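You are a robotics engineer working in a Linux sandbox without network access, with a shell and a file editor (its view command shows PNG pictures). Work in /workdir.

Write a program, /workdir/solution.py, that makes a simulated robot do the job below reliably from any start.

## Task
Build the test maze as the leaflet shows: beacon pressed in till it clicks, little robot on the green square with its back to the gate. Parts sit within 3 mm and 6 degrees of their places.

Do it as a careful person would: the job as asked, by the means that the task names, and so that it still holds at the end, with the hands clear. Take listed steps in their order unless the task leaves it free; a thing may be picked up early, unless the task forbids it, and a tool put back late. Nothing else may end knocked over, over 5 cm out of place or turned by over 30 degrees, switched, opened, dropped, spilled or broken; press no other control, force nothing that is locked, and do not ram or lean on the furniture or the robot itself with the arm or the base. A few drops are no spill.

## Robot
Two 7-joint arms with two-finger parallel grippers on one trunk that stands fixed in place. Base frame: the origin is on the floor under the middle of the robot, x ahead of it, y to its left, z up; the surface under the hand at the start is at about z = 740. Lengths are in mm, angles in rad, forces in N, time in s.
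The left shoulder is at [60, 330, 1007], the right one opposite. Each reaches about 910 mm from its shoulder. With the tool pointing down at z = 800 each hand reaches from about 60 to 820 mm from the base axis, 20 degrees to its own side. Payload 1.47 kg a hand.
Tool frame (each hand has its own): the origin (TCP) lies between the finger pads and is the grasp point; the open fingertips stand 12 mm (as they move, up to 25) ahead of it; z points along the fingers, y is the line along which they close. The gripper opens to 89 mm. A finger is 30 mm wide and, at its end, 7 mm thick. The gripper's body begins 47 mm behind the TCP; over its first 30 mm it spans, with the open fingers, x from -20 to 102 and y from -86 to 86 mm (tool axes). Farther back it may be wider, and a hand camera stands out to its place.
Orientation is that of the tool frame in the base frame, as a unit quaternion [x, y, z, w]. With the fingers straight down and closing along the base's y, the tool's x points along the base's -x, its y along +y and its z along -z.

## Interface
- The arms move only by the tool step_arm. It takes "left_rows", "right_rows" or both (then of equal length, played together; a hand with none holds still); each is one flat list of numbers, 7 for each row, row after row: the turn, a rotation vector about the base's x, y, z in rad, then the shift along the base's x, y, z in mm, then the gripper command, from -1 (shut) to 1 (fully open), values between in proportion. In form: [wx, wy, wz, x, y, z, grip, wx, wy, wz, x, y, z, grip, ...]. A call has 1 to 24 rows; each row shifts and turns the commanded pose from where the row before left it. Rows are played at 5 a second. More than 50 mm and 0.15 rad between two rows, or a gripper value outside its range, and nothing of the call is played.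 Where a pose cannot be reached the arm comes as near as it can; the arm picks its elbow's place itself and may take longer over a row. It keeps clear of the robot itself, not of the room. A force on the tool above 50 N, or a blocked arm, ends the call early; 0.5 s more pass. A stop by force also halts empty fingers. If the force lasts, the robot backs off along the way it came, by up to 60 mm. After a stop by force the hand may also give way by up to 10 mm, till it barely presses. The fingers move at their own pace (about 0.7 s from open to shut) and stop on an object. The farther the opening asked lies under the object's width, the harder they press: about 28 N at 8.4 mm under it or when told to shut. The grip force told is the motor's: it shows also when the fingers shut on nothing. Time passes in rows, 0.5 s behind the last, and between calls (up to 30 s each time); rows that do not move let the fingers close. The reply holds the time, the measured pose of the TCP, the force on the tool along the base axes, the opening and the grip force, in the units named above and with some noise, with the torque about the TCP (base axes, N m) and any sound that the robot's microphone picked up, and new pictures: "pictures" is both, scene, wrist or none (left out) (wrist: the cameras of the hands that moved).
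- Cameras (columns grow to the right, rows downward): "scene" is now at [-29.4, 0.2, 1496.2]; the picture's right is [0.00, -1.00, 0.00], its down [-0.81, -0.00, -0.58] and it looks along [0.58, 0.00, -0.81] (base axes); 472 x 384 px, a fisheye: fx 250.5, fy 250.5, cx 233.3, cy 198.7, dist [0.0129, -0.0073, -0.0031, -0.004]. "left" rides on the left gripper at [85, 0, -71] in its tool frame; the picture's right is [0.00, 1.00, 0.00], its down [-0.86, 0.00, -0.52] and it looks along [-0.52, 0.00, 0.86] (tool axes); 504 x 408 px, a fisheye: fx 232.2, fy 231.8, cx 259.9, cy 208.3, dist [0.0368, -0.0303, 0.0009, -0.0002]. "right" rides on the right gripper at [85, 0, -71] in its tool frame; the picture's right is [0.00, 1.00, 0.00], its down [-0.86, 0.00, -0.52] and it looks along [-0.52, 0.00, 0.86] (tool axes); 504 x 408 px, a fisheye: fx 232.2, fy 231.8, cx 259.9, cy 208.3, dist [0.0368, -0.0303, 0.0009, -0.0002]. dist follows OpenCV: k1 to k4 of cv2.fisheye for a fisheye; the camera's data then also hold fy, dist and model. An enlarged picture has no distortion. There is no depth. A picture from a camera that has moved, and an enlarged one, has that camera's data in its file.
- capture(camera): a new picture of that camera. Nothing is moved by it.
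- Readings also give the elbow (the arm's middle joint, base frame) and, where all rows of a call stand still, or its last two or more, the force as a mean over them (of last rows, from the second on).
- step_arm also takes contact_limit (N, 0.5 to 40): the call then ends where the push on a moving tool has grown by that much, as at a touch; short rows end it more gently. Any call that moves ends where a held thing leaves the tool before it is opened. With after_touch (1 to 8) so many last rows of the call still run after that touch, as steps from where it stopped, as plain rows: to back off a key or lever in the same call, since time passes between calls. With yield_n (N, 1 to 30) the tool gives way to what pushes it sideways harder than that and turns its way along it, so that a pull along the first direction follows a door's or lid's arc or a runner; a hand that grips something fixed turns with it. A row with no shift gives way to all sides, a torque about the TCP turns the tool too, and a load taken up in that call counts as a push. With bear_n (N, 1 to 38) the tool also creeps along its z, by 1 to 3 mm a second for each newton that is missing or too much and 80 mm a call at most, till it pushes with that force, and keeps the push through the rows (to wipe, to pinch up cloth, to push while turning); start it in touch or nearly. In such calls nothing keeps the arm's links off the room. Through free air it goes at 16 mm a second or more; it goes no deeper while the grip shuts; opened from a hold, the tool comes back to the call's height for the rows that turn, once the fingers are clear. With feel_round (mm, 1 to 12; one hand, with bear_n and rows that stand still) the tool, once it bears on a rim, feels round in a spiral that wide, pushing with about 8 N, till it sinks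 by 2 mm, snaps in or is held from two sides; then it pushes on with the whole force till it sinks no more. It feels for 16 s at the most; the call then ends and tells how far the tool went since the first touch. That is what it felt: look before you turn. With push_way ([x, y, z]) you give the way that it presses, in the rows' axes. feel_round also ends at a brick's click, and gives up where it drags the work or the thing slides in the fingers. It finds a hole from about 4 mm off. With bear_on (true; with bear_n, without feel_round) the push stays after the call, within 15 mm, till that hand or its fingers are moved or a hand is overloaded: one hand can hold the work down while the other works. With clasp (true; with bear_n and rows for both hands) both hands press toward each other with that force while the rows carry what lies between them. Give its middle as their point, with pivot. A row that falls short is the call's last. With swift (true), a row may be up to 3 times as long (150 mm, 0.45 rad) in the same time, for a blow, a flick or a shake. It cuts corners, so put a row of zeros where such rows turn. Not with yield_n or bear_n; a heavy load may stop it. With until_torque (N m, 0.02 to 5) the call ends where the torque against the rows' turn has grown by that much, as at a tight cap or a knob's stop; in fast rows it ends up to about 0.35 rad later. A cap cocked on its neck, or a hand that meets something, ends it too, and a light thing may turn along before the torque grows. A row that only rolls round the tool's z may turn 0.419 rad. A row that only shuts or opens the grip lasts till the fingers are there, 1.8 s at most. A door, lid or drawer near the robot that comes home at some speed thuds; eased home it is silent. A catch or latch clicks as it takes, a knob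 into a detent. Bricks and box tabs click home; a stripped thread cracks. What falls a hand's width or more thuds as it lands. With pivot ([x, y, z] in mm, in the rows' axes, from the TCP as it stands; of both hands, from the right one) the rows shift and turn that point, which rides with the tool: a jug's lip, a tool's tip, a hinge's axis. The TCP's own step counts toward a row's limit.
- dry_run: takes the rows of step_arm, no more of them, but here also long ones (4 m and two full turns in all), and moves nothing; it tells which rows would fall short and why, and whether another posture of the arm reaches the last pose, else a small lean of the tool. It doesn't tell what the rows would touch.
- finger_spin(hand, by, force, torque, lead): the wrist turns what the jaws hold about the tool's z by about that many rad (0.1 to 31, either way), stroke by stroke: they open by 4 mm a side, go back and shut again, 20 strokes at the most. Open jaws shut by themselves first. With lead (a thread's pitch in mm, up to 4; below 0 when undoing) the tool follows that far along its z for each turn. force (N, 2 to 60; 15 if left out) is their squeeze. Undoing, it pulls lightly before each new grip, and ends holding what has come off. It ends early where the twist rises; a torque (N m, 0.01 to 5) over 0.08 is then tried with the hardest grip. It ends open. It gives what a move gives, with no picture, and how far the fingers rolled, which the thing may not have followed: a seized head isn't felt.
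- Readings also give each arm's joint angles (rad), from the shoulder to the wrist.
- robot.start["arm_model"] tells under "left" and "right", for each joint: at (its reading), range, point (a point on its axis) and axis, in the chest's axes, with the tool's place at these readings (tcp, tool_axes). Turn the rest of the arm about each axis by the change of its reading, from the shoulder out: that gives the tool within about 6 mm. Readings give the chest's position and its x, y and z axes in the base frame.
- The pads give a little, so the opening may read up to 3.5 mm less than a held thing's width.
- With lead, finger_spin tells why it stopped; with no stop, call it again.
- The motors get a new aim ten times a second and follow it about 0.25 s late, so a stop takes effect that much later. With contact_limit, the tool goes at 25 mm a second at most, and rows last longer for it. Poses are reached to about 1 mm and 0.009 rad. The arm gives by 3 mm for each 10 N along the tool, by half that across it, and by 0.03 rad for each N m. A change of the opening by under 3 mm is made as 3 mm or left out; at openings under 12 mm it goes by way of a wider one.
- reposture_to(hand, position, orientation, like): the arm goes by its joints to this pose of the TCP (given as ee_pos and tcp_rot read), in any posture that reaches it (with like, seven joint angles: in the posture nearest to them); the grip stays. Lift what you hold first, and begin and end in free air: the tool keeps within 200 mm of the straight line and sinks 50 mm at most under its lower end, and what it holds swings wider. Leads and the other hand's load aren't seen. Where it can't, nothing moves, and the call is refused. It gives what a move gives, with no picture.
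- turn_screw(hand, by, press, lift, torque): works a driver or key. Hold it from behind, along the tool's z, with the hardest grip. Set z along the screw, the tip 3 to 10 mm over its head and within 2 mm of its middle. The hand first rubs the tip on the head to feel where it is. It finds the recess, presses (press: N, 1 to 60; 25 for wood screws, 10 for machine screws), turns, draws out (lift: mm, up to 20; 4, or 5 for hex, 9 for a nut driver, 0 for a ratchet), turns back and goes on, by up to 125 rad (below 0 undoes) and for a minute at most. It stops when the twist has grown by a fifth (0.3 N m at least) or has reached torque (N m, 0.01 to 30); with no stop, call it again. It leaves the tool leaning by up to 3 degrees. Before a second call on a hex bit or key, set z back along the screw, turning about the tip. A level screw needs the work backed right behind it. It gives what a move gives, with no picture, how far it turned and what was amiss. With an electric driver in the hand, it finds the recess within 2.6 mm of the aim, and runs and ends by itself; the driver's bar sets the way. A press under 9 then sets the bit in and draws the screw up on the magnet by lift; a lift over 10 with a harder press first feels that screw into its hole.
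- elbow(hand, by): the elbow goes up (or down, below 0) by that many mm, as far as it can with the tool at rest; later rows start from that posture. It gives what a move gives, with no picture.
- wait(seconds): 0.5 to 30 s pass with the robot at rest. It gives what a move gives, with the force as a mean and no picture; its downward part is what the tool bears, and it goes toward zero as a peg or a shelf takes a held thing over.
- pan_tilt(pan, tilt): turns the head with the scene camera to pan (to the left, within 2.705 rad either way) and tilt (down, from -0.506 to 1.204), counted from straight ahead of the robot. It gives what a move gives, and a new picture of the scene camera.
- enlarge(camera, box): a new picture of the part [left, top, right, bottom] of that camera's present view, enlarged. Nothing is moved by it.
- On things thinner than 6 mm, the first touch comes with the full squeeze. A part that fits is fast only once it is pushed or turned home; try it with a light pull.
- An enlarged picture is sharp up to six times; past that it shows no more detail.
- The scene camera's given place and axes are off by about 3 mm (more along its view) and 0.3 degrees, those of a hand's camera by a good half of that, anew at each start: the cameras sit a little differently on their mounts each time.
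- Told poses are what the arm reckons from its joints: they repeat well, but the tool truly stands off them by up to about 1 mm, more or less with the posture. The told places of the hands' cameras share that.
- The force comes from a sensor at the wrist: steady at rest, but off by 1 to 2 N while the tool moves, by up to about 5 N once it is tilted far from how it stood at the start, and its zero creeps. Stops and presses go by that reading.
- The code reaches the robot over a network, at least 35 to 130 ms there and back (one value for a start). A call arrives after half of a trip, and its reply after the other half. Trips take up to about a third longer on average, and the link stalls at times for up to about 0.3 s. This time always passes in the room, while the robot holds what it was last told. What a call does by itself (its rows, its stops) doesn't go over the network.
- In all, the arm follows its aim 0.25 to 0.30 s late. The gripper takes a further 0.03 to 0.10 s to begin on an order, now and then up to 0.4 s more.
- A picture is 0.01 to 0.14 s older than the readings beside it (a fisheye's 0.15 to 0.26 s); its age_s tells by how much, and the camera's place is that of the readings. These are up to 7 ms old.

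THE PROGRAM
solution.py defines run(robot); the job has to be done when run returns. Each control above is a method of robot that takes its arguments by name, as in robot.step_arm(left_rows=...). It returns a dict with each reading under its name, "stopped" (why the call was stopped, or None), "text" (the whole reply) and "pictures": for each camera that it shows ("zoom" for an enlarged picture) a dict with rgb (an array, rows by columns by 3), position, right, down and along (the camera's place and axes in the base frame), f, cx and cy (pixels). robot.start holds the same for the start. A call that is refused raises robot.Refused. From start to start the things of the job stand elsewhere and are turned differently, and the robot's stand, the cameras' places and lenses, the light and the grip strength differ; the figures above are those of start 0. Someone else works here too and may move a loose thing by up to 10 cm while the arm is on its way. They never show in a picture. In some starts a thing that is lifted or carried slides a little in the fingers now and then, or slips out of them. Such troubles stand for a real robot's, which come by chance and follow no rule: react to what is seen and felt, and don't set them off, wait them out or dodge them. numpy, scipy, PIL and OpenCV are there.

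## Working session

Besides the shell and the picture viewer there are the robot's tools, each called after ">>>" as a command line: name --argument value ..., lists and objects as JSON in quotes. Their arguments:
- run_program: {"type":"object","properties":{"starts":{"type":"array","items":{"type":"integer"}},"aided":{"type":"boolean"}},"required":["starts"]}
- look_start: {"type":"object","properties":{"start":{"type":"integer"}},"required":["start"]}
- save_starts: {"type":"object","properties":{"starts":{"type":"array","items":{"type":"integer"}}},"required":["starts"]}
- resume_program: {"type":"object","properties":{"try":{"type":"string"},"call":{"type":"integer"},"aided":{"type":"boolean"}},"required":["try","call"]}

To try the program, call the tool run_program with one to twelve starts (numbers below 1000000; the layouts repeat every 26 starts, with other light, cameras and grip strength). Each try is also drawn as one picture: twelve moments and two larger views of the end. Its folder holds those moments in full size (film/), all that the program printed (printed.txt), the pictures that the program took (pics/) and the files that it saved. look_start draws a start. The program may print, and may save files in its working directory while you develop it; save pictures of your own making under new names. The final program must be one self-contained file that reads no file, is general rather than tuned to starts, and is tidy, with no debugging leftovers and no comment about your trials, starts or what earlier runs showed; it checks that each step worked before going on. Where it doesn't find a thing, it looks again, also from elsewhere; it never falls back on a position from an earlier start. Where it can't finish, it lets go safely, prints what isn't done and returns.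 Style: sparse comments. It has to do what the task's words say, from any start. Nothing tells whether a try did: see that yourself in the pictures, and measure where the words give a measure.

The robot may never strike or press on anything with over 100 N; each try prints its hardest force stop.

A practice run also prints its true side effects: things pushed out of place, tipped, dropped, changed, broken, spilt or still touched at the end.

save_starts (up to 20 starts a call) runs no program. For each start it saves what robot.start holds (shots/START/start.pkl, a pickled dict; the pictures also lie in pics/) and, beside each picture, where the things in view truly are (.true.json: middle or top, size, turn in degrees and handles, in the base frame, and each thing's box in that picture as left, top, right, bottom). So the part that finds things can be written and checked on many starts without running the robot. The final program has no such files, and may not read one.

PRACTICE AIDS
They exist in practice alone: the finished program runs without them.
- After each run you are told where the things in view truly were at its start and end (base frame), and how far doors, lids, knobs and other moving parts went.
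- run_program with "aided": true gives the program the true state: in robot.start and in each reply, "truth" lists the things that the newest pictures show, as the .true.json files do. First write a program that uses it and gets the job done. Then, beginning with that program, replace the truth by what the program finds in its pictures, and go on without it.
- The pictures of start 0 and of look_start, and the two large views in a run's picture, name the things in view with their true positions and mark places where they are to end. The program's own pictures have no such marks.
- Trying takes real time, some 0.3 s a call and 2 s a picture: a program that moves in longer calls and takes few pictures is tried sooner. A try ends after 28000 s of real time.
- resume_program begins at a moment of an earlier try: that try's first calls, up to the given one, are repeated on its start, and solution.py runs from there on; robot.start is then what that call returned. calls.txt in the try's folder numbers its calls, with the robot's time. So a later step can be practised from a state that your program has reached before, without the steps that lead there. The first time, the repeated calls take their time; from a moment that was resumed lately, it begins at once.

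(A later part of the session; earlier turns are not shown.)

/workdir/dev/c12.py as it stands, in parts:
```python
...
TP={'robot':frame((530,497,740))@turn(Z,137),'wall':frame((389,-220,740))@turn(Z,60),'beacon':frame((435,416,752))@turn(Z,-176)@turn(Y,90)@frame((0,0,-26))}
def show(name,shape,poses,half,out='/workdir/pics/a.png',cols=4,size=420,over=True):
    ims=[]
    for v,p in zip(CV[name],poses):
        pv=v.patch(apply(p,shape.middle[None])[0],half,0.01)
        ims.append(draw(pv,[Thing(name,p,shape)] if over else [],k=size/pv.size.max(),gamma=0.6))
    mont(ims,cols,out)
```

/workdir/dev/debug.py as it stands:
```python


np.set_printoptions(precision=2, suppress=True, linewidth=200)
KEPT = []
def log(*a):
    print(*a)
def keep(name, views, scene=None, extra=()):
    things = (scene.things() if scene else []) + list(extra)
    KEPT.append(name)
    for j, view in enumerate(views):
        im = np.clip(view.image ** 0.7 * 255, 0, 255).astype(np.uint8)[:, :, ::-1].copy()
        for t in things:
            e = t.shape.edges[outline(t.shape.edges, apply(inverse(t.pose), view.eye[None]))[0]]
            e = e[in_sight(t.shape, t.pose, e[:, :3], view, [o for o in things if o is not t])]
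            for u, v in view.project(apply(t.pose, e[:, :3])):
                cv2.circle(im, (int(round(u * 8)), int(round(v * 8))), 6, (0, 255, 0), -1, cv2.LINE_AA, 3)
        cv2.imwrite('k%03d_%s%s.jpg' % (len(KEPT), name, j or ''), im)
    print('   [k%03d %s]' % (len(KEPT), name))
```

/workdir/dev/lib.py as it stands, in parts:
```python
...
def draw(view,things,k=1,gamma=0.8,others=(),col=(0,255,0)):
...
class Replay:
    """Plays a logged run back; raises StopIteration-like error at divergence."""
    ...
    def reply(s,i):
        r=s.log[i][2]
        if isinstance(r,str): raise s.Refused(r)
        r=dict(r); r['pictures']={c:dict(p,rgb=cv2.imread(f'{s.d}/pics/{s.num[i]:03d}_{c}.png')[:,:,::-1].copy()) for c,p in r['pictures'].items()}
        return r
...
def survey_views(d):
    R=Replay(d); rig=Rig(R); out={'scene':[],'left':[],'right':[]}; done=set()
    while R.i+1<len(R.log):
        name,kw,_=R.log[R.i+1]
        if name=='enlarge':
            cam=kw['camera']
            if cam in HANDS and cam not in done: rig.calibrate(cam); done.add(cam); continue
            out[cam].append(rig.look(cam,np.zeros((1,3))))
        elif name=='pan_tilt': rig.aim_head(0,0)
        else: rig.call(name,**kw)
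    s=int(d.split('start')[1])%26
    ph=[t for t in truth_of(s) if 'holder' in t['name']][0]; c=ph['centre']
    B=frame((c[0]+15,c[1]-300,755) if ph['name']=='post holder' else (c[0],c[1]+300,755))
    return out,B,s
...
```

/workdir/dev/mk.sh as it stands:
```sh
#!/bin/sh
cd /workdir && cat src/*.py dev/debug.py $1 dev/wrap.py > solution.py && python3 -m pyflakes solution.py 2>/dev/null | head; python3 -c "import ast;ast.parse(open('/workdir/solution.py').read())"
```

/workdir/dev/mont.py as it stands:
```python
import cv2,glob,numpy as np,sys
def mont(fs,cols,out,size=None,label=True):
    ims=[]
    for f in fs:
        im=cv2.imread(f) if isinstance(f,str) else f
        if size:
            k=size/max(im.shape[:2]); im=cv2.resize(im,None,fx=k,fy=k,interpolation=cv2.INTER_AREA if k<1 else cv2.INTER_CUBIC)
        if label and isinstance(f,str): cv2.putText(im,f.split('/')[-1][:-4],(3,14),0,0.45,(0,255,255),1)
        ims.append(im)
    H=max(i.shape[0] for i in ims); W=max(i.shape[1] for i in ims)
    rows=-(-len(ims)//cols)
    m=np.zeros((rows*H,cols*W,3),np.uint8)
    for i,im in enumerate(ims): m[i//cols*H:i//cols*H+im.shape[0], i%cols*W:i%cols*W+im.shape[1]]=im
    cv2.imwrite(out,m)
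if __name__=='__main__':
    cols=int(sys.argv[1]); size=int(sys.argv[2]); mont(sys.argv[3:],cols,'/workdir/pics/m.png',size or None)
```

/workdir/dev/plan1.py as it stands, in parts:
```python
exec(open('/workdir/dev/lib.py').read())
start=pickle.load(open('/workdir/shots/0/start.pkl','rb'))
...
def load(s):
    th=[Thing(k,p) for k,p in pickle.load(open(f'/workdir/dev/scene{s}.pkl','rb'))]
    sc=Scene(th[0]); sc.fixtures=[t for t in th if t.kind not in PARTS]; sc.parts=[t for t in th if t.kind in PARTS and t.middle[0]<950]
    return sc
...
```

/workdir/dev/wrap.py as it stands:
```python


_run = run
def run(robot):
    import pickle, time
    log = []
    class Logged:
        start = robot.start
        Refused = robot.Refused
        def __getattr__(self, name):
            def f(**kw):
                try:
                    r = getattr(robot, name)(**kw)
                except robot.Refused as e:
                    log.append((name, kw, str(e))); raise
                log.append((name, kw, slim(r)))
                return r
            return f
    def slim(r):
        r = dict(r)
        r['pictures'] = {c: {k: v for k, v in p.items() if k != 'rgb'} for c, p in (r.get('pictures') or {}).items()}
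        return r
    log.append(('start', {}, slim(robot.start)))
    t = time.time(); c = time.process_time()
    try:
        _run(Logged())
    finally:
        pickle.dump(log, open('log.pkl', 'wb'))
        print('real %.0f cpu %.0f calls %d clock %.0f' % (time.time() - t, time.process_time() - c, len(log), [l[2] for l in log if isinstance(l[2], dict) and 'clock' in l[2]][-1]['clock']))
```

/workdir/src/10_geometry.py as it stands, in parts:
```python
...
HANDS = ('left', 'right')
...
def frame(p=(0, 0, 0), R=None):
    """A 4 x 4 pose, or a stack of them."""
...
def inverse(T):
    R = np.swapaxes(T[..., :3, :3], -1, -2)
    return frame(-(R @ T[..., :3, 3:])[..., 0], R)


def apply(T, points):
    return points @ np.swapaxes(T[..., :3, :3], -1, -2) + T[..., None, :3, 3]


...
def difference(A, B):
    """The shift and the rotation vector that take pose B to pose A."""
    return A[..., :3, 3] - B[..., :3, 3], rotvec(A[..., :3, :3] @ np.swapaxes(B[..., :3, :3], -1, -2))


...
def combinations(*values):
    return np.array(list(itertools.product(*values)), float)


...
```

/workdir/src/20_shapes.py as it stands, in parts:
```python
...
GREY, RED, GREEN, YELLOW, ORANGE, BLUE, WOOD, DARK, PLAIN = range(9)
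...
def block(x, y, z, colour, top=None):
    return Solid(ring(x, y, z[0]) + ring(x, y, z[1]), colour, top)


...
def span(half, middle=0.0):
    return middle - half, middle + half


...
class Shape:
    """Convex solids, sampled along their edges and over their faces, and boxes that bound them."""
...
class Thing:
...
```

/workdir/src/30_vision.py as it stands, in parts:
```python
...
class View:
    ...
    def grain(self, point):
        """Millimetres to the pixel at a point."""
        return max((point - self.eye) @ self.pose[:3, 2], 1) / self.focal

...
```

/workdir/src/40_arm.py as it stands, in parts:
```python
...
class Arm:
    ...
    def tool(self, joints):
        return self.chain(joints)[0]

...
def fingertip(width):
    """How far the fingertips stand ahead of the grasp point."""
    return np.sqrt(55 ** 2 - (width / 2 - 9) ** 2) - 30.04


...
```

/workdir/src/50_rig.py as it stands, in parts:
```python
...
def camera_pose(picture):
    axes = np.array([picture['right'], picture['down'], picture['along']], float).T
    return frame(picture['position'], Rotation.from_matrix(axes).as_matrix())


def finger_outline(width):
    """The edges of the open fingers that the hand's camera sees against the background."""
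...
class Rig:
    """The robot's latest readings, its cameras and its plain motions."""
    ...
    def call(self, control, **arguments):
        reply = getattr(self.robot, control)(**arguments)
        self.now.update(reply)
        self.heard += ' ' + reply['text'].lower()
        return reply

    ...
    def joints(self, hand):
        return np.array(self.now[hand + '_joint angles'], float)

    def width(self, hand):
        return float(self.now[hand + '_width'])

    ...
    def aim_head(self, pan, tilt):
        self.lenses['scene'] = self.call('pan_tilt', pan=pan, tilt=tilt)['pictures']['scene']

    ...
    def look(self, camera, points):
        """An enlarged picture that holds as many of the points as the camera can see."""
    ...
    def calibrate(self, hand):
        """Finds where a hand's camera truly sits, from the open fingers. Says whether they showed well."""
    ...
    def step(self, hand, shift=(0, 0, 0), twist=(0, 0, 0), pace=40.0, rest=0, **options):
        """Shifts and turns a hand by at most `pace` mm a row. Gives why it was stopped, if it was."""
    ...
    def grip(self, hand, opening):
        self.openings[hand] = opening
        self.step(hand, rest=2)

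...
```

>>> run_program --starts '[0]'

```text
start 0: the program ran to its end; ended at 238 s after 155 calls; force stops 0; side effects: none; picture: runs/013_start0/film.png
truly, at the start (base frame, mm): maze post middle [413.0, 236.0, 763.0], turned 91.0 degrees; maze post middle [562.0, 420.0, 763.0], turned -31.0 degrees; maze post middle [638.0, 397.0, 763.0], turned -11.0 degrees; maze post middle [707.0, 224.0, 763.0], turned 160.0 degrees; maze post middle [746.0, 238.0, 763.0], turned -23.0 degrees; maze post middle [439.0, 303.0, 763.0], turned 137.0 degrees; maze wall middle [389.0, -220.0, 758.0], turned 60.0 degrees; maze wall middle [698.0, -238.0, 763.0], turned -59.0 degrees; maze wall middle [874.0, -180.0, 758.0], turned 118.0 degrees; maze wall middle [480.0, -211.0, 758.0], turned 35.0 degrees; maze wall middle [376.0, -325.0, 758.0], turned 87.0 degrees; maze wall middle [786.0, -277.0, 758.0], turned -78.0 degrees; green gate middle [464.0, -304.0, 758.0], turned -93.0 degrees; little robot middle [530.0, 497.0, 766.0], turned 47.0 degrees; beacon middle [435.0, 416.0, 752.0], turned -176.0 degrees; post holder middle [600.0, 300.0, 748.0], turned -90.0 degrees
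truly, at the end (base frame, mm): maze post middle [413.0, 236.0, 763.0], turned 91.0 degrees; maze post middle [574.0, 84.0, 768.0], turned 0.0 degrees; maze post middle [658.0, 84.0, 768.0], turned -1.0 degrees; maze post middle [707.0, 224.0, 763.0], turned 160.0 degrees; maze post middle [678.0, 104.0, 763.0], turned 118.0 degrees; maze post middle [574.0, 0.0, 768.0], turned 180.0 degrees; maze wall middle [389.0, -220.0, 758.0], turned 60.0 degrees; maze wall middle [698.0, -238.0, 763.0], turned -59.0 degrees; maze wall middle [874.0, -180.0, 758.0], turned 118.0 degrees; maze wall middle [480.0, -211.0, 758.0], turned 35.0 degrees; maze wall middle [376.0, -325.0, 758.0], turned 87.0 degrees; maze wall middle [786.0, -277.0, 758.0], turned -78.0 degrees; green gate middle [464.0, -304.0, 758.0], turned -93.0 degrees; little robot middle [530.0, 497.0, 766.0], turned 47.0 degrees; beacon middle [435.0, 416.0, 752.0], turned -176.0 degrees
4]
  grip 16.0 [-0.1  0.4  0.1]
  load 1.5 [-0.59 -1.71  1.26] [-0.29  0.65 -0.21] 0.91 0.24
   [k011 load]
  board [ 0.33 -0.17 -0.36] [-0.02 -0.    0.  ] 0.77
   [k012 aim]
 aim 14.0 [  0.81  -1.55 -85.71] [ 0.27  0.61 -0.21]
  settle 0 [ 0.07 -0.73  0.24] [-0.19  0.16 -0.21]
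  settle 3 [-0.33 -0.53  0.43] [0.04 0.04 0.01]
  load 1.5 [-0.01  0.24 -0.61] [ 0.14 -0.19 -0.12] 0.86 0.30
   [k013 load]
  board [ 0.45 -0.28  0.09] [-0.06 -0.11  0.03] 0.75
   [k014 aim]
 aim 14.0 [-0.3  -0.34  0.27] [-0.15 -0.26 -0.08]
 seat 0 [ 1.11 -0.35  9.2 ] [-0.4  0.   0.9] True 
 seat 1 [ 1.11 -0.25  9.2 ] [ 0.4  0.  -0.4] True 
 seat 2 [-0.29 -0.35 -0.6 ] [-4.9  0.9  3.7] False 
  board [ 0.35 -0.18  0.01] [-0.07 -0.07 -0.03] 0.78
 placed [ 0.25 -0.02  0.73] [-0.04  0.05  0.09] 0.96
   [k015 placed]
MOVE post at [442, 304, 762] [('left', np.int64(16), 0.3)] 156.3
   [k016 inspect]
  seen [-0.71 -0.78 -0.03] [ 0.01 -0.    0.17] 0.75
  settle 0 [0.38 0.1  0.  ] [0.01 0.15 0.15]
  settle 0 [-0.52  0.4   0.05] [ 0.04 -0.33 -0.25]
   [k017 inspect]
  seen [-1.06 -0.7  -0.19] [0.01 0.03 0.27] 0.76
  settle 1 [-0.25  0.38  0.  ] [ 0.08 -0.21  0.01]
  settle 2 [0.35 0.28 0.5 ] [-0.11 -0.   -0.23]
  grip 16.0 [-0.2  0.4  1. ]
  load 1.5 [ 0.37 -1.8   0.51] [-0.02  0.33 -0.13] 0.74 0.29
  load 4 [ 7.78 -1.84  3.7 ] [ 0.32 31.7  -0.29] 0.53 0.27
  load 8 [-0.3  -1.56 11.34] [ 0.47 42.1  -0.29] 0.40 0.27
   [k018 load]
  board [-0.03  0.25 -0.31] [-0.02  0.05  0.07] 0.83
   [k019 aim]
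 aim 14.0 [ -0.17  -1.83 -86.94] [-0.2   0.4   0.15]
  settle 0 [-0.03  0.17 -0.04] [ 0.33 -0.17 -0.36]
  settle 1 [ 0.17 -0.03  0.02] [-0.2  -0.17  0.15]
  load 1.5 [-0.03  0.1   0.31] [-0.14 -0.15  0.2 ] 0.87 0.37
   [k020 load]
  board [-0.23  0.29 -0.5 ] [-0.04 -0.04  0.05] 0.83
   [k021 aim]
 aim 14.0 [0.14 0.03 0.08] [-0.05 -0.42  0.31]
 seat 0 [ 0.47 -0.22  0.57] [-0.3  0.3  0.7] True 
  board [-0.23  0.41 -0.65] [-0.06 -0.09  0.06] 0.86
 placed [ 0.19 -0.44  0.89] [ 0.01  0.14 -0.23] 0.92
   [k022 placed]
MOVE post at [745, 240, 760] [('left', np.int64(16), 0.4)] 200.6
   [k023 inspect]
  seen [3.52 0.29 1.98] [-0.03 -0.   -2.18] 0.76
  settle 0 [ 0.77  0.52 -0.3 ] [-0.01 -0.01  0.08]
  settle 0 [-0.32  0.12 -0.18] [-0.01 -0.01  0.08]
   [k024 inspect]
  seen [3.13 0.38 2.21] [-0.03  0.01 -2.11] 0.80
  settle 2 [-0.01  0.32  0.1 ] [-0.01 -0.    0.15]
  settle 0 [ 0.19  0.12 -0.58] [-0.01 -0.    0.15]
  grip 16.0 [ 0.2  0.6 -0.7]
TROUBLE the post slipped out
real 205 cpu 46 calls 156 clock 238
```

```bash
cd /workdir && head -48 runs/013_start0/printed.txt | cut -c1-700; tail -5 runs/013_start0/calls.txt | cut -c1-200; python3 dev/mont.py 5 400 runs/013_start0/k00[2-8]*.jpg runs/013_start0/k01[1-3]*.jpg runs/013_start0/k018*.jpg runs/013_start0/k02[0-4]*.jpg
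```

```text
  board [-7.71 -8.9  -0.74] [ 0.01 -0.13  0.09] 0.81
  board [-7.93 -8.44 -1.53] [0.11 0.04 0.1 ] 0.73
  board [-9.53 -7.86 -1.22] [-0.19 -0.25 -0.01] 0.76
  board [-9.67 -8.13 -1.8 ] [-0.18  0.18  0.02] 0.71
  board [7.23 7.83 9.44] [ 0.14 -0.09  0.11] 0.45
   [k001 survey]
survey [615.79   0.08 754.27] [('robot at [538, 496, 765]', 0, np.float64(0.3), 4421), ('beacon at [434, 416, 751]', 90, np.float64(0.6), 5082), ('gate at [464, -304, 757]', 0, np.float64(0.48), 3914), ('wall at [479, -211, 754]', 1, np.float64(0.66), 6984), ('wall at [698, -238, 759]', 10, np.float64(0.82), 5506), ('wall at [786, -277, 755]', 0, np.float64(0.74), 5490), ('wall at [874, -180, 755]', 0, np.float64(0.72), 5144), ('wall at [372, -325, 757]', 0, np.float64(0.39), 1935), ('wall at [385, -220, 757]', 0, np.float64(0.45), 2068), ('post at [706, 225, 762]', 0, np.float64(0.48), 1631), ('post at [561, 420, 762]', 0, np.float64(0.5), 2361), ('post at [745, 240, 760]', 0, np.float64(0.
MOVE post at [561, 420, 762] [('left', np.int64(16), 0.2)] 31.6
   [k002 inspect]
  seen [3.09 1.05 0.39] [0.01 0.   0.11] 0.76
  settle 0 [-0.42 -0.25  0.  ] [0.04 0.11 0.11]
  settle 0 [0.28 0.76 0.2 ] [ 0.06 -0.25  0.11]
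   [k003 inspect]
  seen [2.4  1.1  0.45] [-0.    0.02 -0.36] 0.81
  settle 0 [ 0.2  -0.48  0.3 ] [ 0.06  0.24 -0.36]
  settle 0 [-0.69  0.42 -0.04] [ 0.05 -0.23  0.11]
  grip 16.0 [-0.3  0.5  0. ]
  load 1.5 [ 0.55 -1.6   0.73] [-0.27  0.57  0.02] 0.82 0.17
   [k004 load]
  board [ 3.1   2.31 -0.42] [ 0.08 -0.09  0.05] 0.85
   [k005 aim]
 aim 14.0 [  2.64   0.55 -85.77] [0.46 0.48 0.16]
  settle 0 [-0.68  0.27 -0.22] [0.01 0.02 0.16]
  settle 3 [ 0.92 -0.03 -0.09] [-0.11  0.02 -0.3 ]
  load 1.5 [-0.01  0.02  0.5 ] [-0.07 -0.05  0.09] 0.91 0.38
   [k006 load]
  board [ 3.03  2.51 -0.47] [ 0.03 -0.11  0.04] 0.83
   [k007 aim]
 aim 14.0 [0.87 0.14 0.27] [-0.08 -0.05 -0.23]
  settle 3 [-0.37  0.29 -0.62] [-0.08 -0.05 -0.23]
  settle 3 [-0.17 -1.01 -0.02] [-0.08 -0.05 -0.23]
 seat 0 [-0.46 -0.09 -0.58] [ 0.3 -0.7  0.8] True 
  board [ 2.82  2.34 -0.57] [ 0.11 -0.05  0.03] 0.86
 placed [0.42 0.1  0.74] [-0.13  0.22  0.44] 0.95
   [k008 placed]
MOVE post at [640, 399, 762] [('left', np.int64(16), 0.2)] 110.3
   [k009 inspect]
  seen [0.3  1.54 0.02] [-0.    0.02 -0.1 ] 0.75
  settle 0 [-0.44 -0.03  0.3 ] [0.13 0.12 0.03]
  settle 0 [ 0.26 -0.02 -0.06] [-0.37 -0.3   0.03]
   [k010 inspect]
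  seen [-0.04  0.57 -0.08] [-0.01  0.03  0.12] 0.77
  settle 0 [-0.17 -0.28 -0.3 ] [ 0.12  0.02 -0.32]
  settle 0 [-0.07 -0.08  0.43] [0.12 0.02 0.14]
  grip 16.0 [-0.1  0.4  0.1]
  load 1.5 [-0.59 -1.71  1.26] [-0.29  0.65 -0.21] 0.91 0.24
   [k011 load]
  board [ 0.33 -0.17 -0.36] [-0.02 -0.    0.  ] 0.77
151 230.1 s step_arm
152 231.8 s reposture_to
153 234.6 s reposture_to
154 236.6 s reposture_to
155 238.2 s reposture_to
```

View /workdir/pics/m.png

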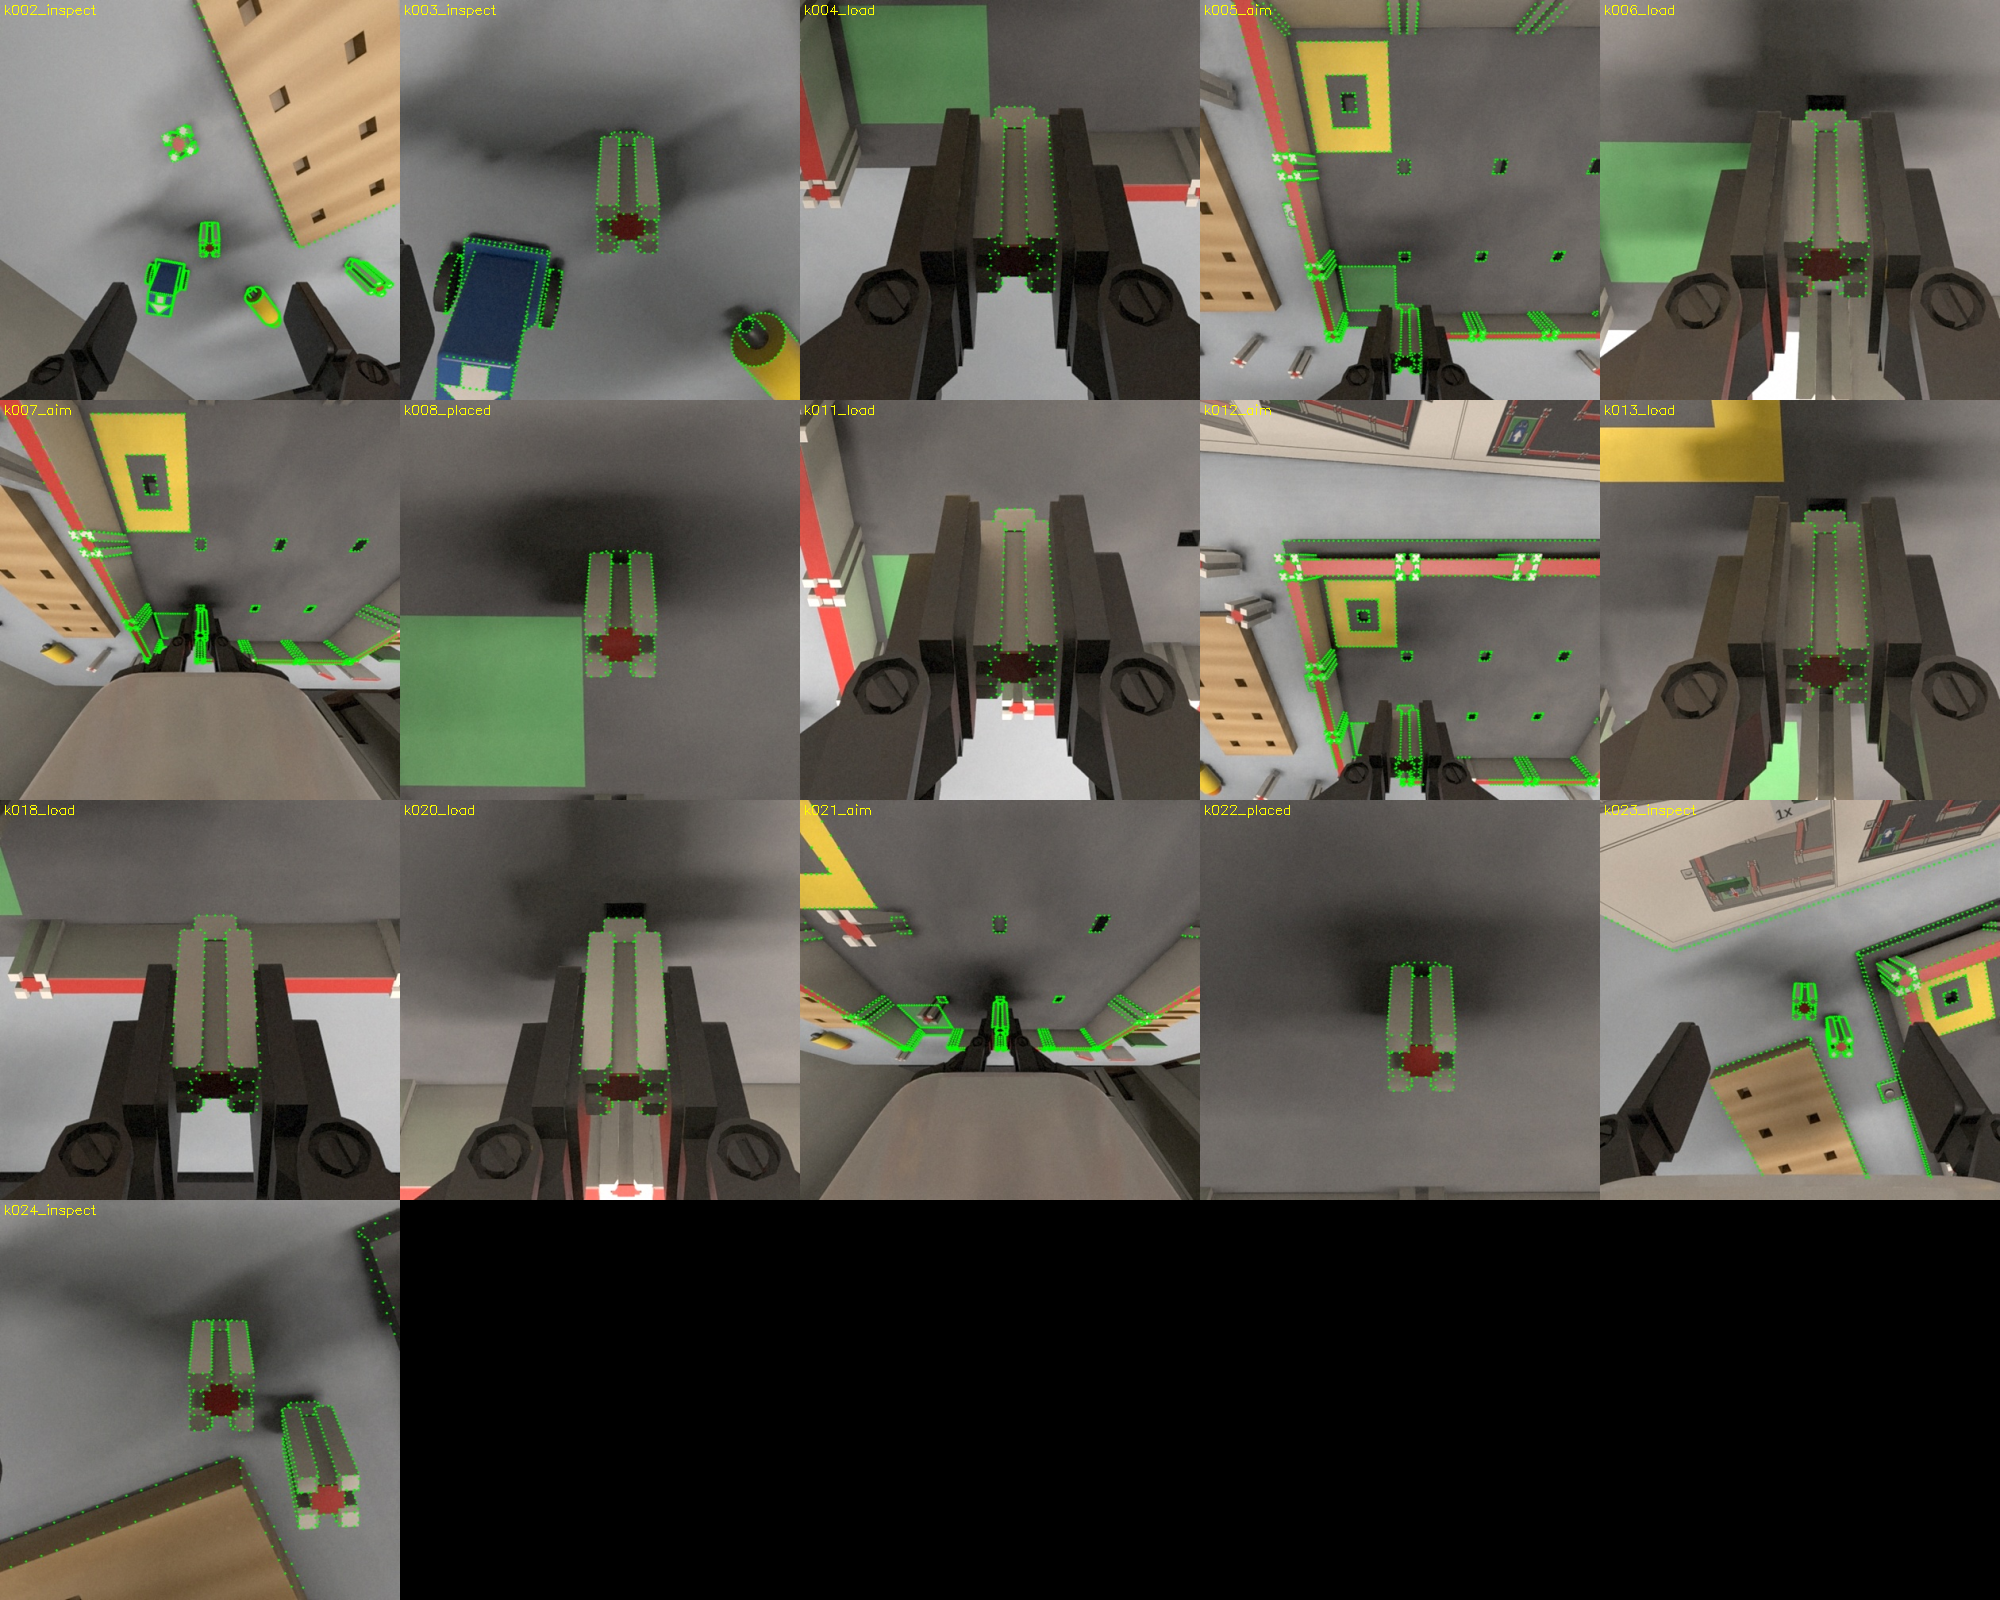

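```bash
cd /workdir && df -h . | tail -1 && cat > /tmp/a.py <<'EOF'
exec(open('/workdir/dev/lib.py').read())
R=Replay('/workdir/runs/013_start0'); rig=Rig(R); done=set(); ims=[]
while R.i+1<len(R.log):
    name,kw,r=R.log[R.i+1]
    if name=='enlarge':
        cam=kw['camera']
        if cam in HANDS and cam not in done:
            i=R.i; print(rig.calibrate(cam),rig.corrections[cam][:3,3]); done.add(cam)
            if cam=='left':
                R.i=i
                for k in range(2):
                    v=rig.look(cam,np.zeros((1,3))); v.hand=[]; ims.append(draw(v,[Thing('f',rig.tool(cam),finger_outline(rig.width(cam)))],gamma=.5))
            continue
        v=rig.look(cam,np.zeros((1,3)))
        if cam=='left' and rig.width(cam)<30 and v.focal>350 and len(ims)<4:
            v.hand=[]; w=rig.width(cam); tip=fingertip(w)
            ex=[(span(15),(s*w/2,s*(w/2+7)),(tip-38,tip)) for s in (-1,1)]
            ims.append(draw(v,[Thing('f',rig.tool(cam),Shape([block(*e,DARK) for e in ex],ex,1))],gamma=.5))
    elif name=='pan_tilt': rig.aim_head(0,0)
    else:
        a=rig.tool('left'); qa=rig.joints('left'); rep=rig.call(name,**kw)
        if name=='step_arm' and 'left_rows' in kw and 48<R.i<100:
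            rows=np.array(kw['left_rows']).reshape(-1,7); d=(rig.tool('left')-a)[:3,3]
            print(R.i,len(rows),rows[:,3:6].sum(0),'->',d,'err',d-rows[:,3:6].sum(0),np.degrees(difference(rig.tool('left'),a)[1]-rows[:,:3].sum(0)))
print(rep['text'][:600] if name=='step_arm' else R.log[-5][2]['text'][:400])
mont(ims,4,'pics/a.png')
EOF
python3 /tmp/a.py
```

```text
/dev/vda        252G  2.1G   80G   3% /
True [ 0.01 -1.26  1.55]
True [ 0.86  0.58 -4.08]
50 3 [-0.4   0.82  0.  ] -> [-0.6  1.3 -0.3] err [-0.2   0.48 -0.3 ] [-0.06 -0.24  0.36]
51 13 [  0.21  -0.48 -37.44] -> [ -0.1  -0.1 -37.3] err [-0.31  0.38  0.14] [-0.05  0.23 -0.11]
52 3 [ 0.31 -0.38 -0.14] -> [ 1.  -0.8 -0.1] err [ 0.69 -0.42  0.04] [-0.05  0.23 -0.11]
53 3 [0. 0. 0.] -> [-0.1  0.1  0. ] err [-0.1  0.1  0. ] [0. 0. 0.]
54 19 [  0.16   0.27 104.99] -> [ -0.4  -0.1 104.1] err [-0.56 -0.37 -0.89] [0. 0. 0.]
56 2 [0. 0. 0.] -> [ 0.1  0.1 -0.1] err [ 0.1  0.1 -0.1] [0.23 0.   0.11]
59 3 [ 2.92  0.27 -0.02] -> [3.6 0.  0.2] err [ 0.68 -0.27  0.22] [-0.01 -0.02 -0.16]
60 13 [ -0.68   0.27 -85.99] -> [ -1.6   0.1 -86.2] err [-0.92 -0.17 -0.21] [-0.   -0.02  0.3 ]
61 3 [0.92 0.17 0.21] -> [1.2 0.  0.1] err [ 0.28 -0.17 -0.11] [ 0.11  0.09 -0.16]
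62 3 [-0.28  0.17  0.11] -> [0. 0. 0.] err [ 0.28 -0.17 -0.11] [ 0.11  0.09 -0.16]
63 3 [-0.28  0.17  0.11] -> [-1.2  0.2  0.2] err [-0.92  0.03  0.09] [ 0.11 -0.02  0.3 ]
66 3 [0.83 0.19 0.28] -> [1.2 0.  0.9] err [ 0.37 -0.19  0.62] [ 0.08 -0.41 -0.23]
67 3 [-0.37  0.19 -0.62] -> [ 0.   1.1 -1. ] err [ 0.37  0.91 -0.38] [0.08 0.05 0.23]
68 3 [-0.37 -0.91  0.38] -> [-1.4 -0.7 -0.1] err [-1.03  0.21 -0.48] [-0.49  0.05 -0.23]
69 3 [ 1.03 -0.21  0.48] -> [ 1.4 -0.5  1.1] err [ 0.37 -0.29  0.62] [0.08 0.05 0.23]
70 3 [-0.37  0.29 -0.62] -> [-0.1  0.2 -1.1] err [ 0.27 -0.09 -0.48] [-0.04  0.05 -0.23]
71 3 [-0.27  0.09  0.48] -> [-0.2 -0.2  1. ] err [ 0.07 -0.29  0.52] [-0.03  0.05  0.23]
72 3 [-0.07  0.29 -0.52] -> [-0.1  0.1 -0.3] err [-0.03 -0.19  0.22] [-0.04  0.05 -0.23]
73 3 [ 0.03  0.19 -0.22] -> [ 0.2  1.2 -0.2] err [0.17 1.01 0.02] [0.08 0.05 0.23]
74 9 [  0.     0.   -17.02] -> [ -0.6  -1.1 -14.6] err [-0.6  -1.1   2.42] [-0.11 -0.    0.  ]
75 3 [0. 0. 0.] -> [ 0.1  0.3 -0.1] err [ 0.1  0.3 -0.1] [0. 0. 0.]
76 12 [ 0.   -0.49 82.03] -> [-0.1  0.3 82.5] err [-0.1   0.79  0.47] [0. 0. 0.]
77 3 [0. 0. 0.] -> [0.1 0.  0.1] err [0.1 0.  0.1] [0. 0. 0.]
81 3 [0. 0. 0.] -> [0.  1.7 0.1] err [0.  1.7 0.1] [0. 0. 0.]
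83 3 [0.46 1.47 0.  ] -> [ 0.9  1.5 -0.3] err [ 0.44  0.03 -0.3 ] [-0.13 -0.12 -0.03]
84 5 [ -0.44  -0.02 -35.86] -> [ -0.7   0.  -35.8] err [-0.26  0.02  0.06] [ 0.37  0.29 -0.03]
86 3 [-0.07 -0.98  0.  ] -> [ 0.1 -0.7  0.3] err [0.17 0.28 0.3 ] [-0.12 -0.02  0.32]
87 13 [ -0.17  -0.28 -38.47] -> [ -0.2  -0.2 -39.2] err [-0.03  0.08 -0.73] [-0.12 -0.02 -0.14]
88 3 [ 0.03 -0.08  0.73] -> [0.1 0.  0.3] err [ 0.07  0.08 -0.43] [-0.12 -0.02 -0.14]
89 3 [0. 0. 0.] -> [-0.1  0.   0. ] err [-0.1  0.   0. ] [-0.    0.    0.46]
90 19 [  0.04   0.21 105.2 ] -> [  0.7   0.  104.9] err [ 0.66 -0.21 -0.3 ] [0. 0. 0.]
92 2 [0. 0. 0.] -> [-0.4 -0.2  0. ] err [-0.4 -0.2  0. ] [ 0.    0.   -0.11]
95 3 [ 1.17 -1.73 -0.06] -> [ 1.1 -1.  -0.3] err [-0.07  0.73 -0.24] [ 0.19 -0.16  0.21]
96 13 [  0.07  -0.73 -85.47] -> [ -0.2  -0.9 -85.9] err [-0.27 -0.17 -0.43] [-0.27 -0.04 -0.24]
97 3 [0.27 0.17 0.43] -> [ 0.7 -0.3  0. ] err [ 0.43 -0.47 -0.43] [-0.04 -0.04 -0.01]
98 3 [-0.43  0.47  0.43] -> [-1.1 -0.2  1.3] err [-0.67 -0.67  0.87] [-0.04 -0.04 -0.01]
99 3 [ 0.67  0.67 -0.87] -> [ 1.   1.2 -1.3] err [ 0.33  0.53 -0.43] [-0.04 -0.04 -0.01]
clock: 230.1
left_ee_pos: [753.1, 237.4, 891.0]
left_tcp_rot: [0.972, -0.198, 0.128, 0.026]
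left_wrist_force: [0.2, 0.9, -0.5]
left_ft_torque: [-0.15, 0.02, -0.06]
left_width: 16.0
left_grasp_force: 26.2
left_joint angles: [0.072, 0.681, 0.059, 1.375, 0.049, 0.836, -0.316]
left_elbow: [284.0, 311.0, 1201.8]
right_ee_pos: [230.8, -479.1, 1119.7]
right_tcp_rot: [0.707, 0.707, 0.001, -0.001]
right_wr
```

View /workdir/pics/a.png

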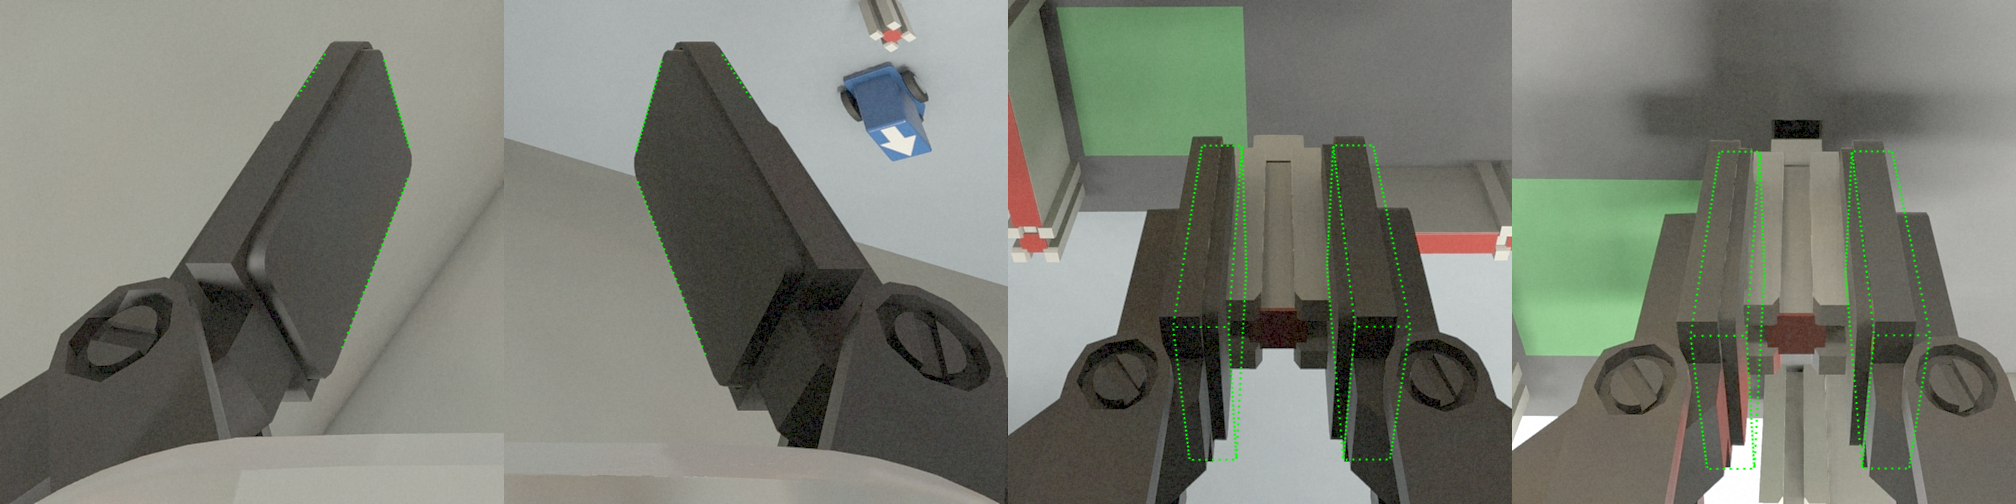

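```bash
cd /workdir && cat > dev/t4.py <<'EOF'

def run(robot):
    rig = Rig(robot)
    for hand in HANDS:
        print(hand, rig.calibrate(hand), rig.corrections[hand][:3,3])
        for w in (60, 30, 13, 0, 13, 30):
            rig.grip(hand, w); rig.step(hand, rest=2)
            v = rig.look(hand, apply(rig.tool(hand), combinations((-18,18),(-w/2-16,w/2+16),(-20,30))))
            v.hand=[]; wd=rig.width(hand); tip=fingertip(wd)
            ex=[(span(15),(s*wd/2,s*(wd/2+7)),(tip-38,tip)) for s in (-1,1)]
            keep('%s%d'%(hand,w),[v],None,[Thing('f',rig.tool(hand),Shape([block(*e,DARK) for e in ex],ex,1))])
            print(w, wd, v.grain(rig.tool(hand)[:3,3]))
EOF
dev/mk.sh dev/t4.py; grep -a -o "stopped in row[^\n]*" runs/013_start0/printed.txt | head -2; python3 - <<'EOF'
import pickle
L=pickle.load(open('/workdir/runs/013_start0/log.pkl','rb'))
for i,l in enumerate(L):
    if isinstance(l[2],dict) and l[2].get('stopped'): print(i,l[0],l[2]['stopped'][:420])
print(L[152][0],L[152][2]['text'][-500:]); print(L[152][2].keys())
EOF
```

```text
74 step_arm stopped in row 9 (left hand): the force on the tool changed by as much as was asked; the commanded pose now lies on the row's line, as far along as the tool got
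102 step_arm stopped in row 6 (left hand): the force on the tool changed by as much as was asked; the commanded pose now lies on the row's line, as far along as the tool got
103 step_arm stopped in row 7 (left hand): the force on the tool changed by as much as was asked; the commanded pose now lies on the row's line, as far along as the tool got
133 step_arm stopped in row 9 (left hand): the force on the tool changed by as much as was asked; the commanded pose now lies on the row's line, as far along as the tool got
152 reposture_to stopped (left hand): the held thing left the tool; the commanded pose is now the measured one
reposture_to 8, 0.706, 0.001, -0.001]
right_wrist_force: [-0.2, -1.2, -0.3]
right_ft_torque: [0.14, -0.01, 0.0]
right_width: 88.8
right_grasp_force: 0.0
right_joint angles: [-0.019, -0.916, -0.349, 2.246, -0.279, 1.773, -1.864]
right_elbow: [-142.9, -344.0, 1225.0]
chest position: [-0.2, -0.9, 1007.1]
chest axes: [[1.0, -0.0003, 0.0002], [0.0003, 1.0, 0.0009], [-0.0002, -0.0009, 1.0]]
head pan, tilt: [-0.002, 0.799]
stopped (left hand): the held thing left the tool; the commanded pose is now the measured one
dict_keys(['stopped', 'text', 'clock', 'left_ee_pos', 'left_tcp_rot', 'left_wrist_force', 'left_ft_torque', 'left_width', 'left_grasp_force', 'left_joint angles', 'left_elbow', 'right_ee_pos', 'right_tcp_rot', 'right_wrist_force', 'right_ft_torque', 'right_width', 'right_grasp_force', 'right_joint angles', 'right_elbow', 'chest position', 'chest axes', 'head pan, tilt', 'stopped (left hand)', 'pictures'])
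```

>>> run_program --starts '[0]'

```text
start 0: the program ran to its end; ended at 35 s after 40 calls; force stops 0; side effects: none; picture: runs/014_start0/film.png
truly, at the start (base frame, mm): maze post middle [413.0, 236.0, 763.0], turned 91.0 degrees; maze post middle [562.0, 420.0, 763.0], turned -31.0 degrees; maze post middle [638.0, 397.0, 763.0], turned -11.0 degrees; maze post middle [707.0, 224.0, 763.0], turned 160.0 degrees; maze post middle [746.0, 238.0, 763.0], turned -23.0 degrees; maze post middle [439.0, 303.0, 763.0], turned 137.0 degrees; maze wall middle [389.0, -220.0, 758.0], turned 60.0 degrees; maze wall middle [698.0, -238.0, 763.0], turned -59.0 degrees; maze wall middle [874.0, -180.0, 758.0], turned 118.0 degrees; maze wall middle [480.0, -211.0, 758.0], turned 35.0 degrees; maze wall middle [376.0, -325.0, 758.0], turned 87.0 degrees; maze wall middle [786.0, -277.0, 758.0], turned -78.0 degrees; green gate middle [464.0, -304.0, 758.0], turned -93.0 degrees; little robot middle [530.0, 497.0, 766.0], turned 47.0 degrees; beacon middle [435.0, 416.0, 752.0], turned -176.0 degrees; post holder middle [600.0, 300.0, 748.0], turned -90.0 degrees
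truly, at the end (base frame, mm): maze post middle [413.0, 236.0, 763.0], turned 91.0 degrees; maze post middle [562.0, 420.0, 763.0], turned -31.0 degrees; maze post middle [638.0, 397.0, 763.0], turned -11.0 degrees; maze post middle [707.0, 224.0, 763.0], turned 160.0 degrees; maze post middle [746.0, 238.0, 763.0], turned -23.0 degrees; maze post middle [439.0, 303.0, 763.0], turned 137.0 degrees; maze wall middle [389.0, -220.0, 758.0], turned 60.0 degrees; maze wall middle [698.0, -238.0, 763.0], turned -59.0 degrees; maze wall middle [874.0, -180.0, 758.0], turned 118.0 degrees; maze wall middle [480.0, -211.0, 758.0], turned 35.0 degrees; maze wall middle [376.0, -325.0, 758.0], turned 87.0 degrees; maze wall middle [786.0, -277.0, 758.0], turned -78.0 degrees; green gate middle [464.0, -304.0, 758.0], turned -93.0 degrees; little robot middle [530.0, 497.0, 766.0], turned 47.0 degrees; beacon middle [435.0, 416.0, 752.0], turned -176.0 degrees; post holder middle [600.0, 300.0, 748.0], turned -90.0 degrees
left True [-2.33  0.78  2.41]
   [k001 left60]
60 60.1 0.274258309494667
   [k002 left30]
30 30.0 0.185580518419732
   [k003 left13]
13 12.8 0.13610067240764903
   [k004 left0]
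0 0.0 0.13128529304288944
   [k005 left13]
13 12.8 0.13610067240764903
   [k006 left30]
30 30.0 0.18558067407349818
right True [ 0.91 -1.29 -4.6 ]
   [k007 right60]
60 60.1 0.2693519865988147
   [k008 right30]
30 30.0 0.18291028156761258
   [k009 right13]
13 12.8 0.13377190284215126
   [k010 right0]
0 0.0 0.13269961603924835
   [k011 right13]
13 12.8 0.13377191120094284
   [k012 right30]
30 30.0 0.18291028156761258
real 26 cpu 1 calls 41 clock 34
```

```bash
cd /workdir && cat > /tmp/a.py <<'EOF'
exec(open('/workdir/dev/lib.py').read())
ims=[]
for d in ('013_start0','014_start0'):
  R=Replay('/workdir/runs/'+d); rig=Rig(R); done=set(); n=0
  while R.i+1<len(R.log):
    name,kw,r=R.log[R.i+1]
    if name=='enlarge' and kw['camera']=='left':
        cam='left'; p=r['pictures']['zoom']; rel=inverse(rig.tool(cam))@camera_pose(p)
        own=frame(r['left_ee_pos'],Rotation.from_quat(r['left_tcp_rot']).as_matrix()) if 'left_ee_pos' in r else None
        n+=1
        if n<4 or n%5==0: print(d,R.i,kw['box'],rel[:3,3],rel[:3,2],None if own is None else (inverse(own)@camera_pose(p))[:3,3])
        if n<3: ims.append(R.reply(R.i+1)['pictures']['zoom']['rgb'][:,:,::-1])
    if name=='pan_tilt': rig.aim_head(0,0)
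    else: rig.call(name,**kw)
ims+=sorted(glob.glob('runs/014_start0/k00[2-4]*.jpg'))+sorted(glob.glob('runs/014_start0/k009*.jpg'))
mont([cv2.imread(i) if isinstance(i,str) else (255*(i/255)**.5).astype(np.uint8) for i in ims],4,'pics/a.png')
EOF
python3 /tmp/a.py
```

```text
013_start0 13 [108, 230, 184, 356] [ 83.14  -0.06 -70.84] [-0.52 -0.    0.86] None
013_start0 14 [328, 230, 402, 357] [ 83.14  -0.1  -70.93] [-0.52 -0.    0.86] None
013_start0 15 [376, 31, 503, 133] [ 83.04  -0.13 -71.03] [-0.52 -0.    0.86] None
013_start0 17 [334, 196, 484, 312] [ 83.04  -0.17 -71.12] [-0.52 -0.    0.86] None
013_start0 24 [154, 87, 377, 210] [ 83.5  -0.1 -70.3] [-0.52 -0.    0.86] None
013_start0 57 [183, 182, 327, 337] [ 85.1   -1.76 -70.8 ] [-0.52  0.    0.86] None
013_start0 81 [104, 44, 414, 321] [ 84.64  -2.46 -70.62] [-0.52  0.    0.86] None
013_start0 100 [182, 188, 321, 338] [ 85.19  -1.69 -70.75] [-0.52  0.    0.86] None
013_start0 125 [106, 9, 411, 267] [ 85.25  -1.93 -70.65] [-0.52 -0.    0.86] None
013_start0 137 [192, 95, 316, 223] [ 84.92  -1.83 -70.55] [-0.52 -0.    0.86] None
014_start0 0 [108, 230, 184, 356] [ 85.3   2.3 -70.4] [-0.52  0.    0.86] None
014_start0 1 [328, 230, 402, 357] [ 85.3   2.3 -70.4] [-0.52  0.    0.86] None
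014_start0 4 [134, 214, 386, 339] [ 85.2   2.1 -70.4] [-0.52  0.    0.86] None
014_start0 10 [193, 214, 328, 344] [ 85.3   2.  -70.4] [-0.52  0.    0.86] None
```

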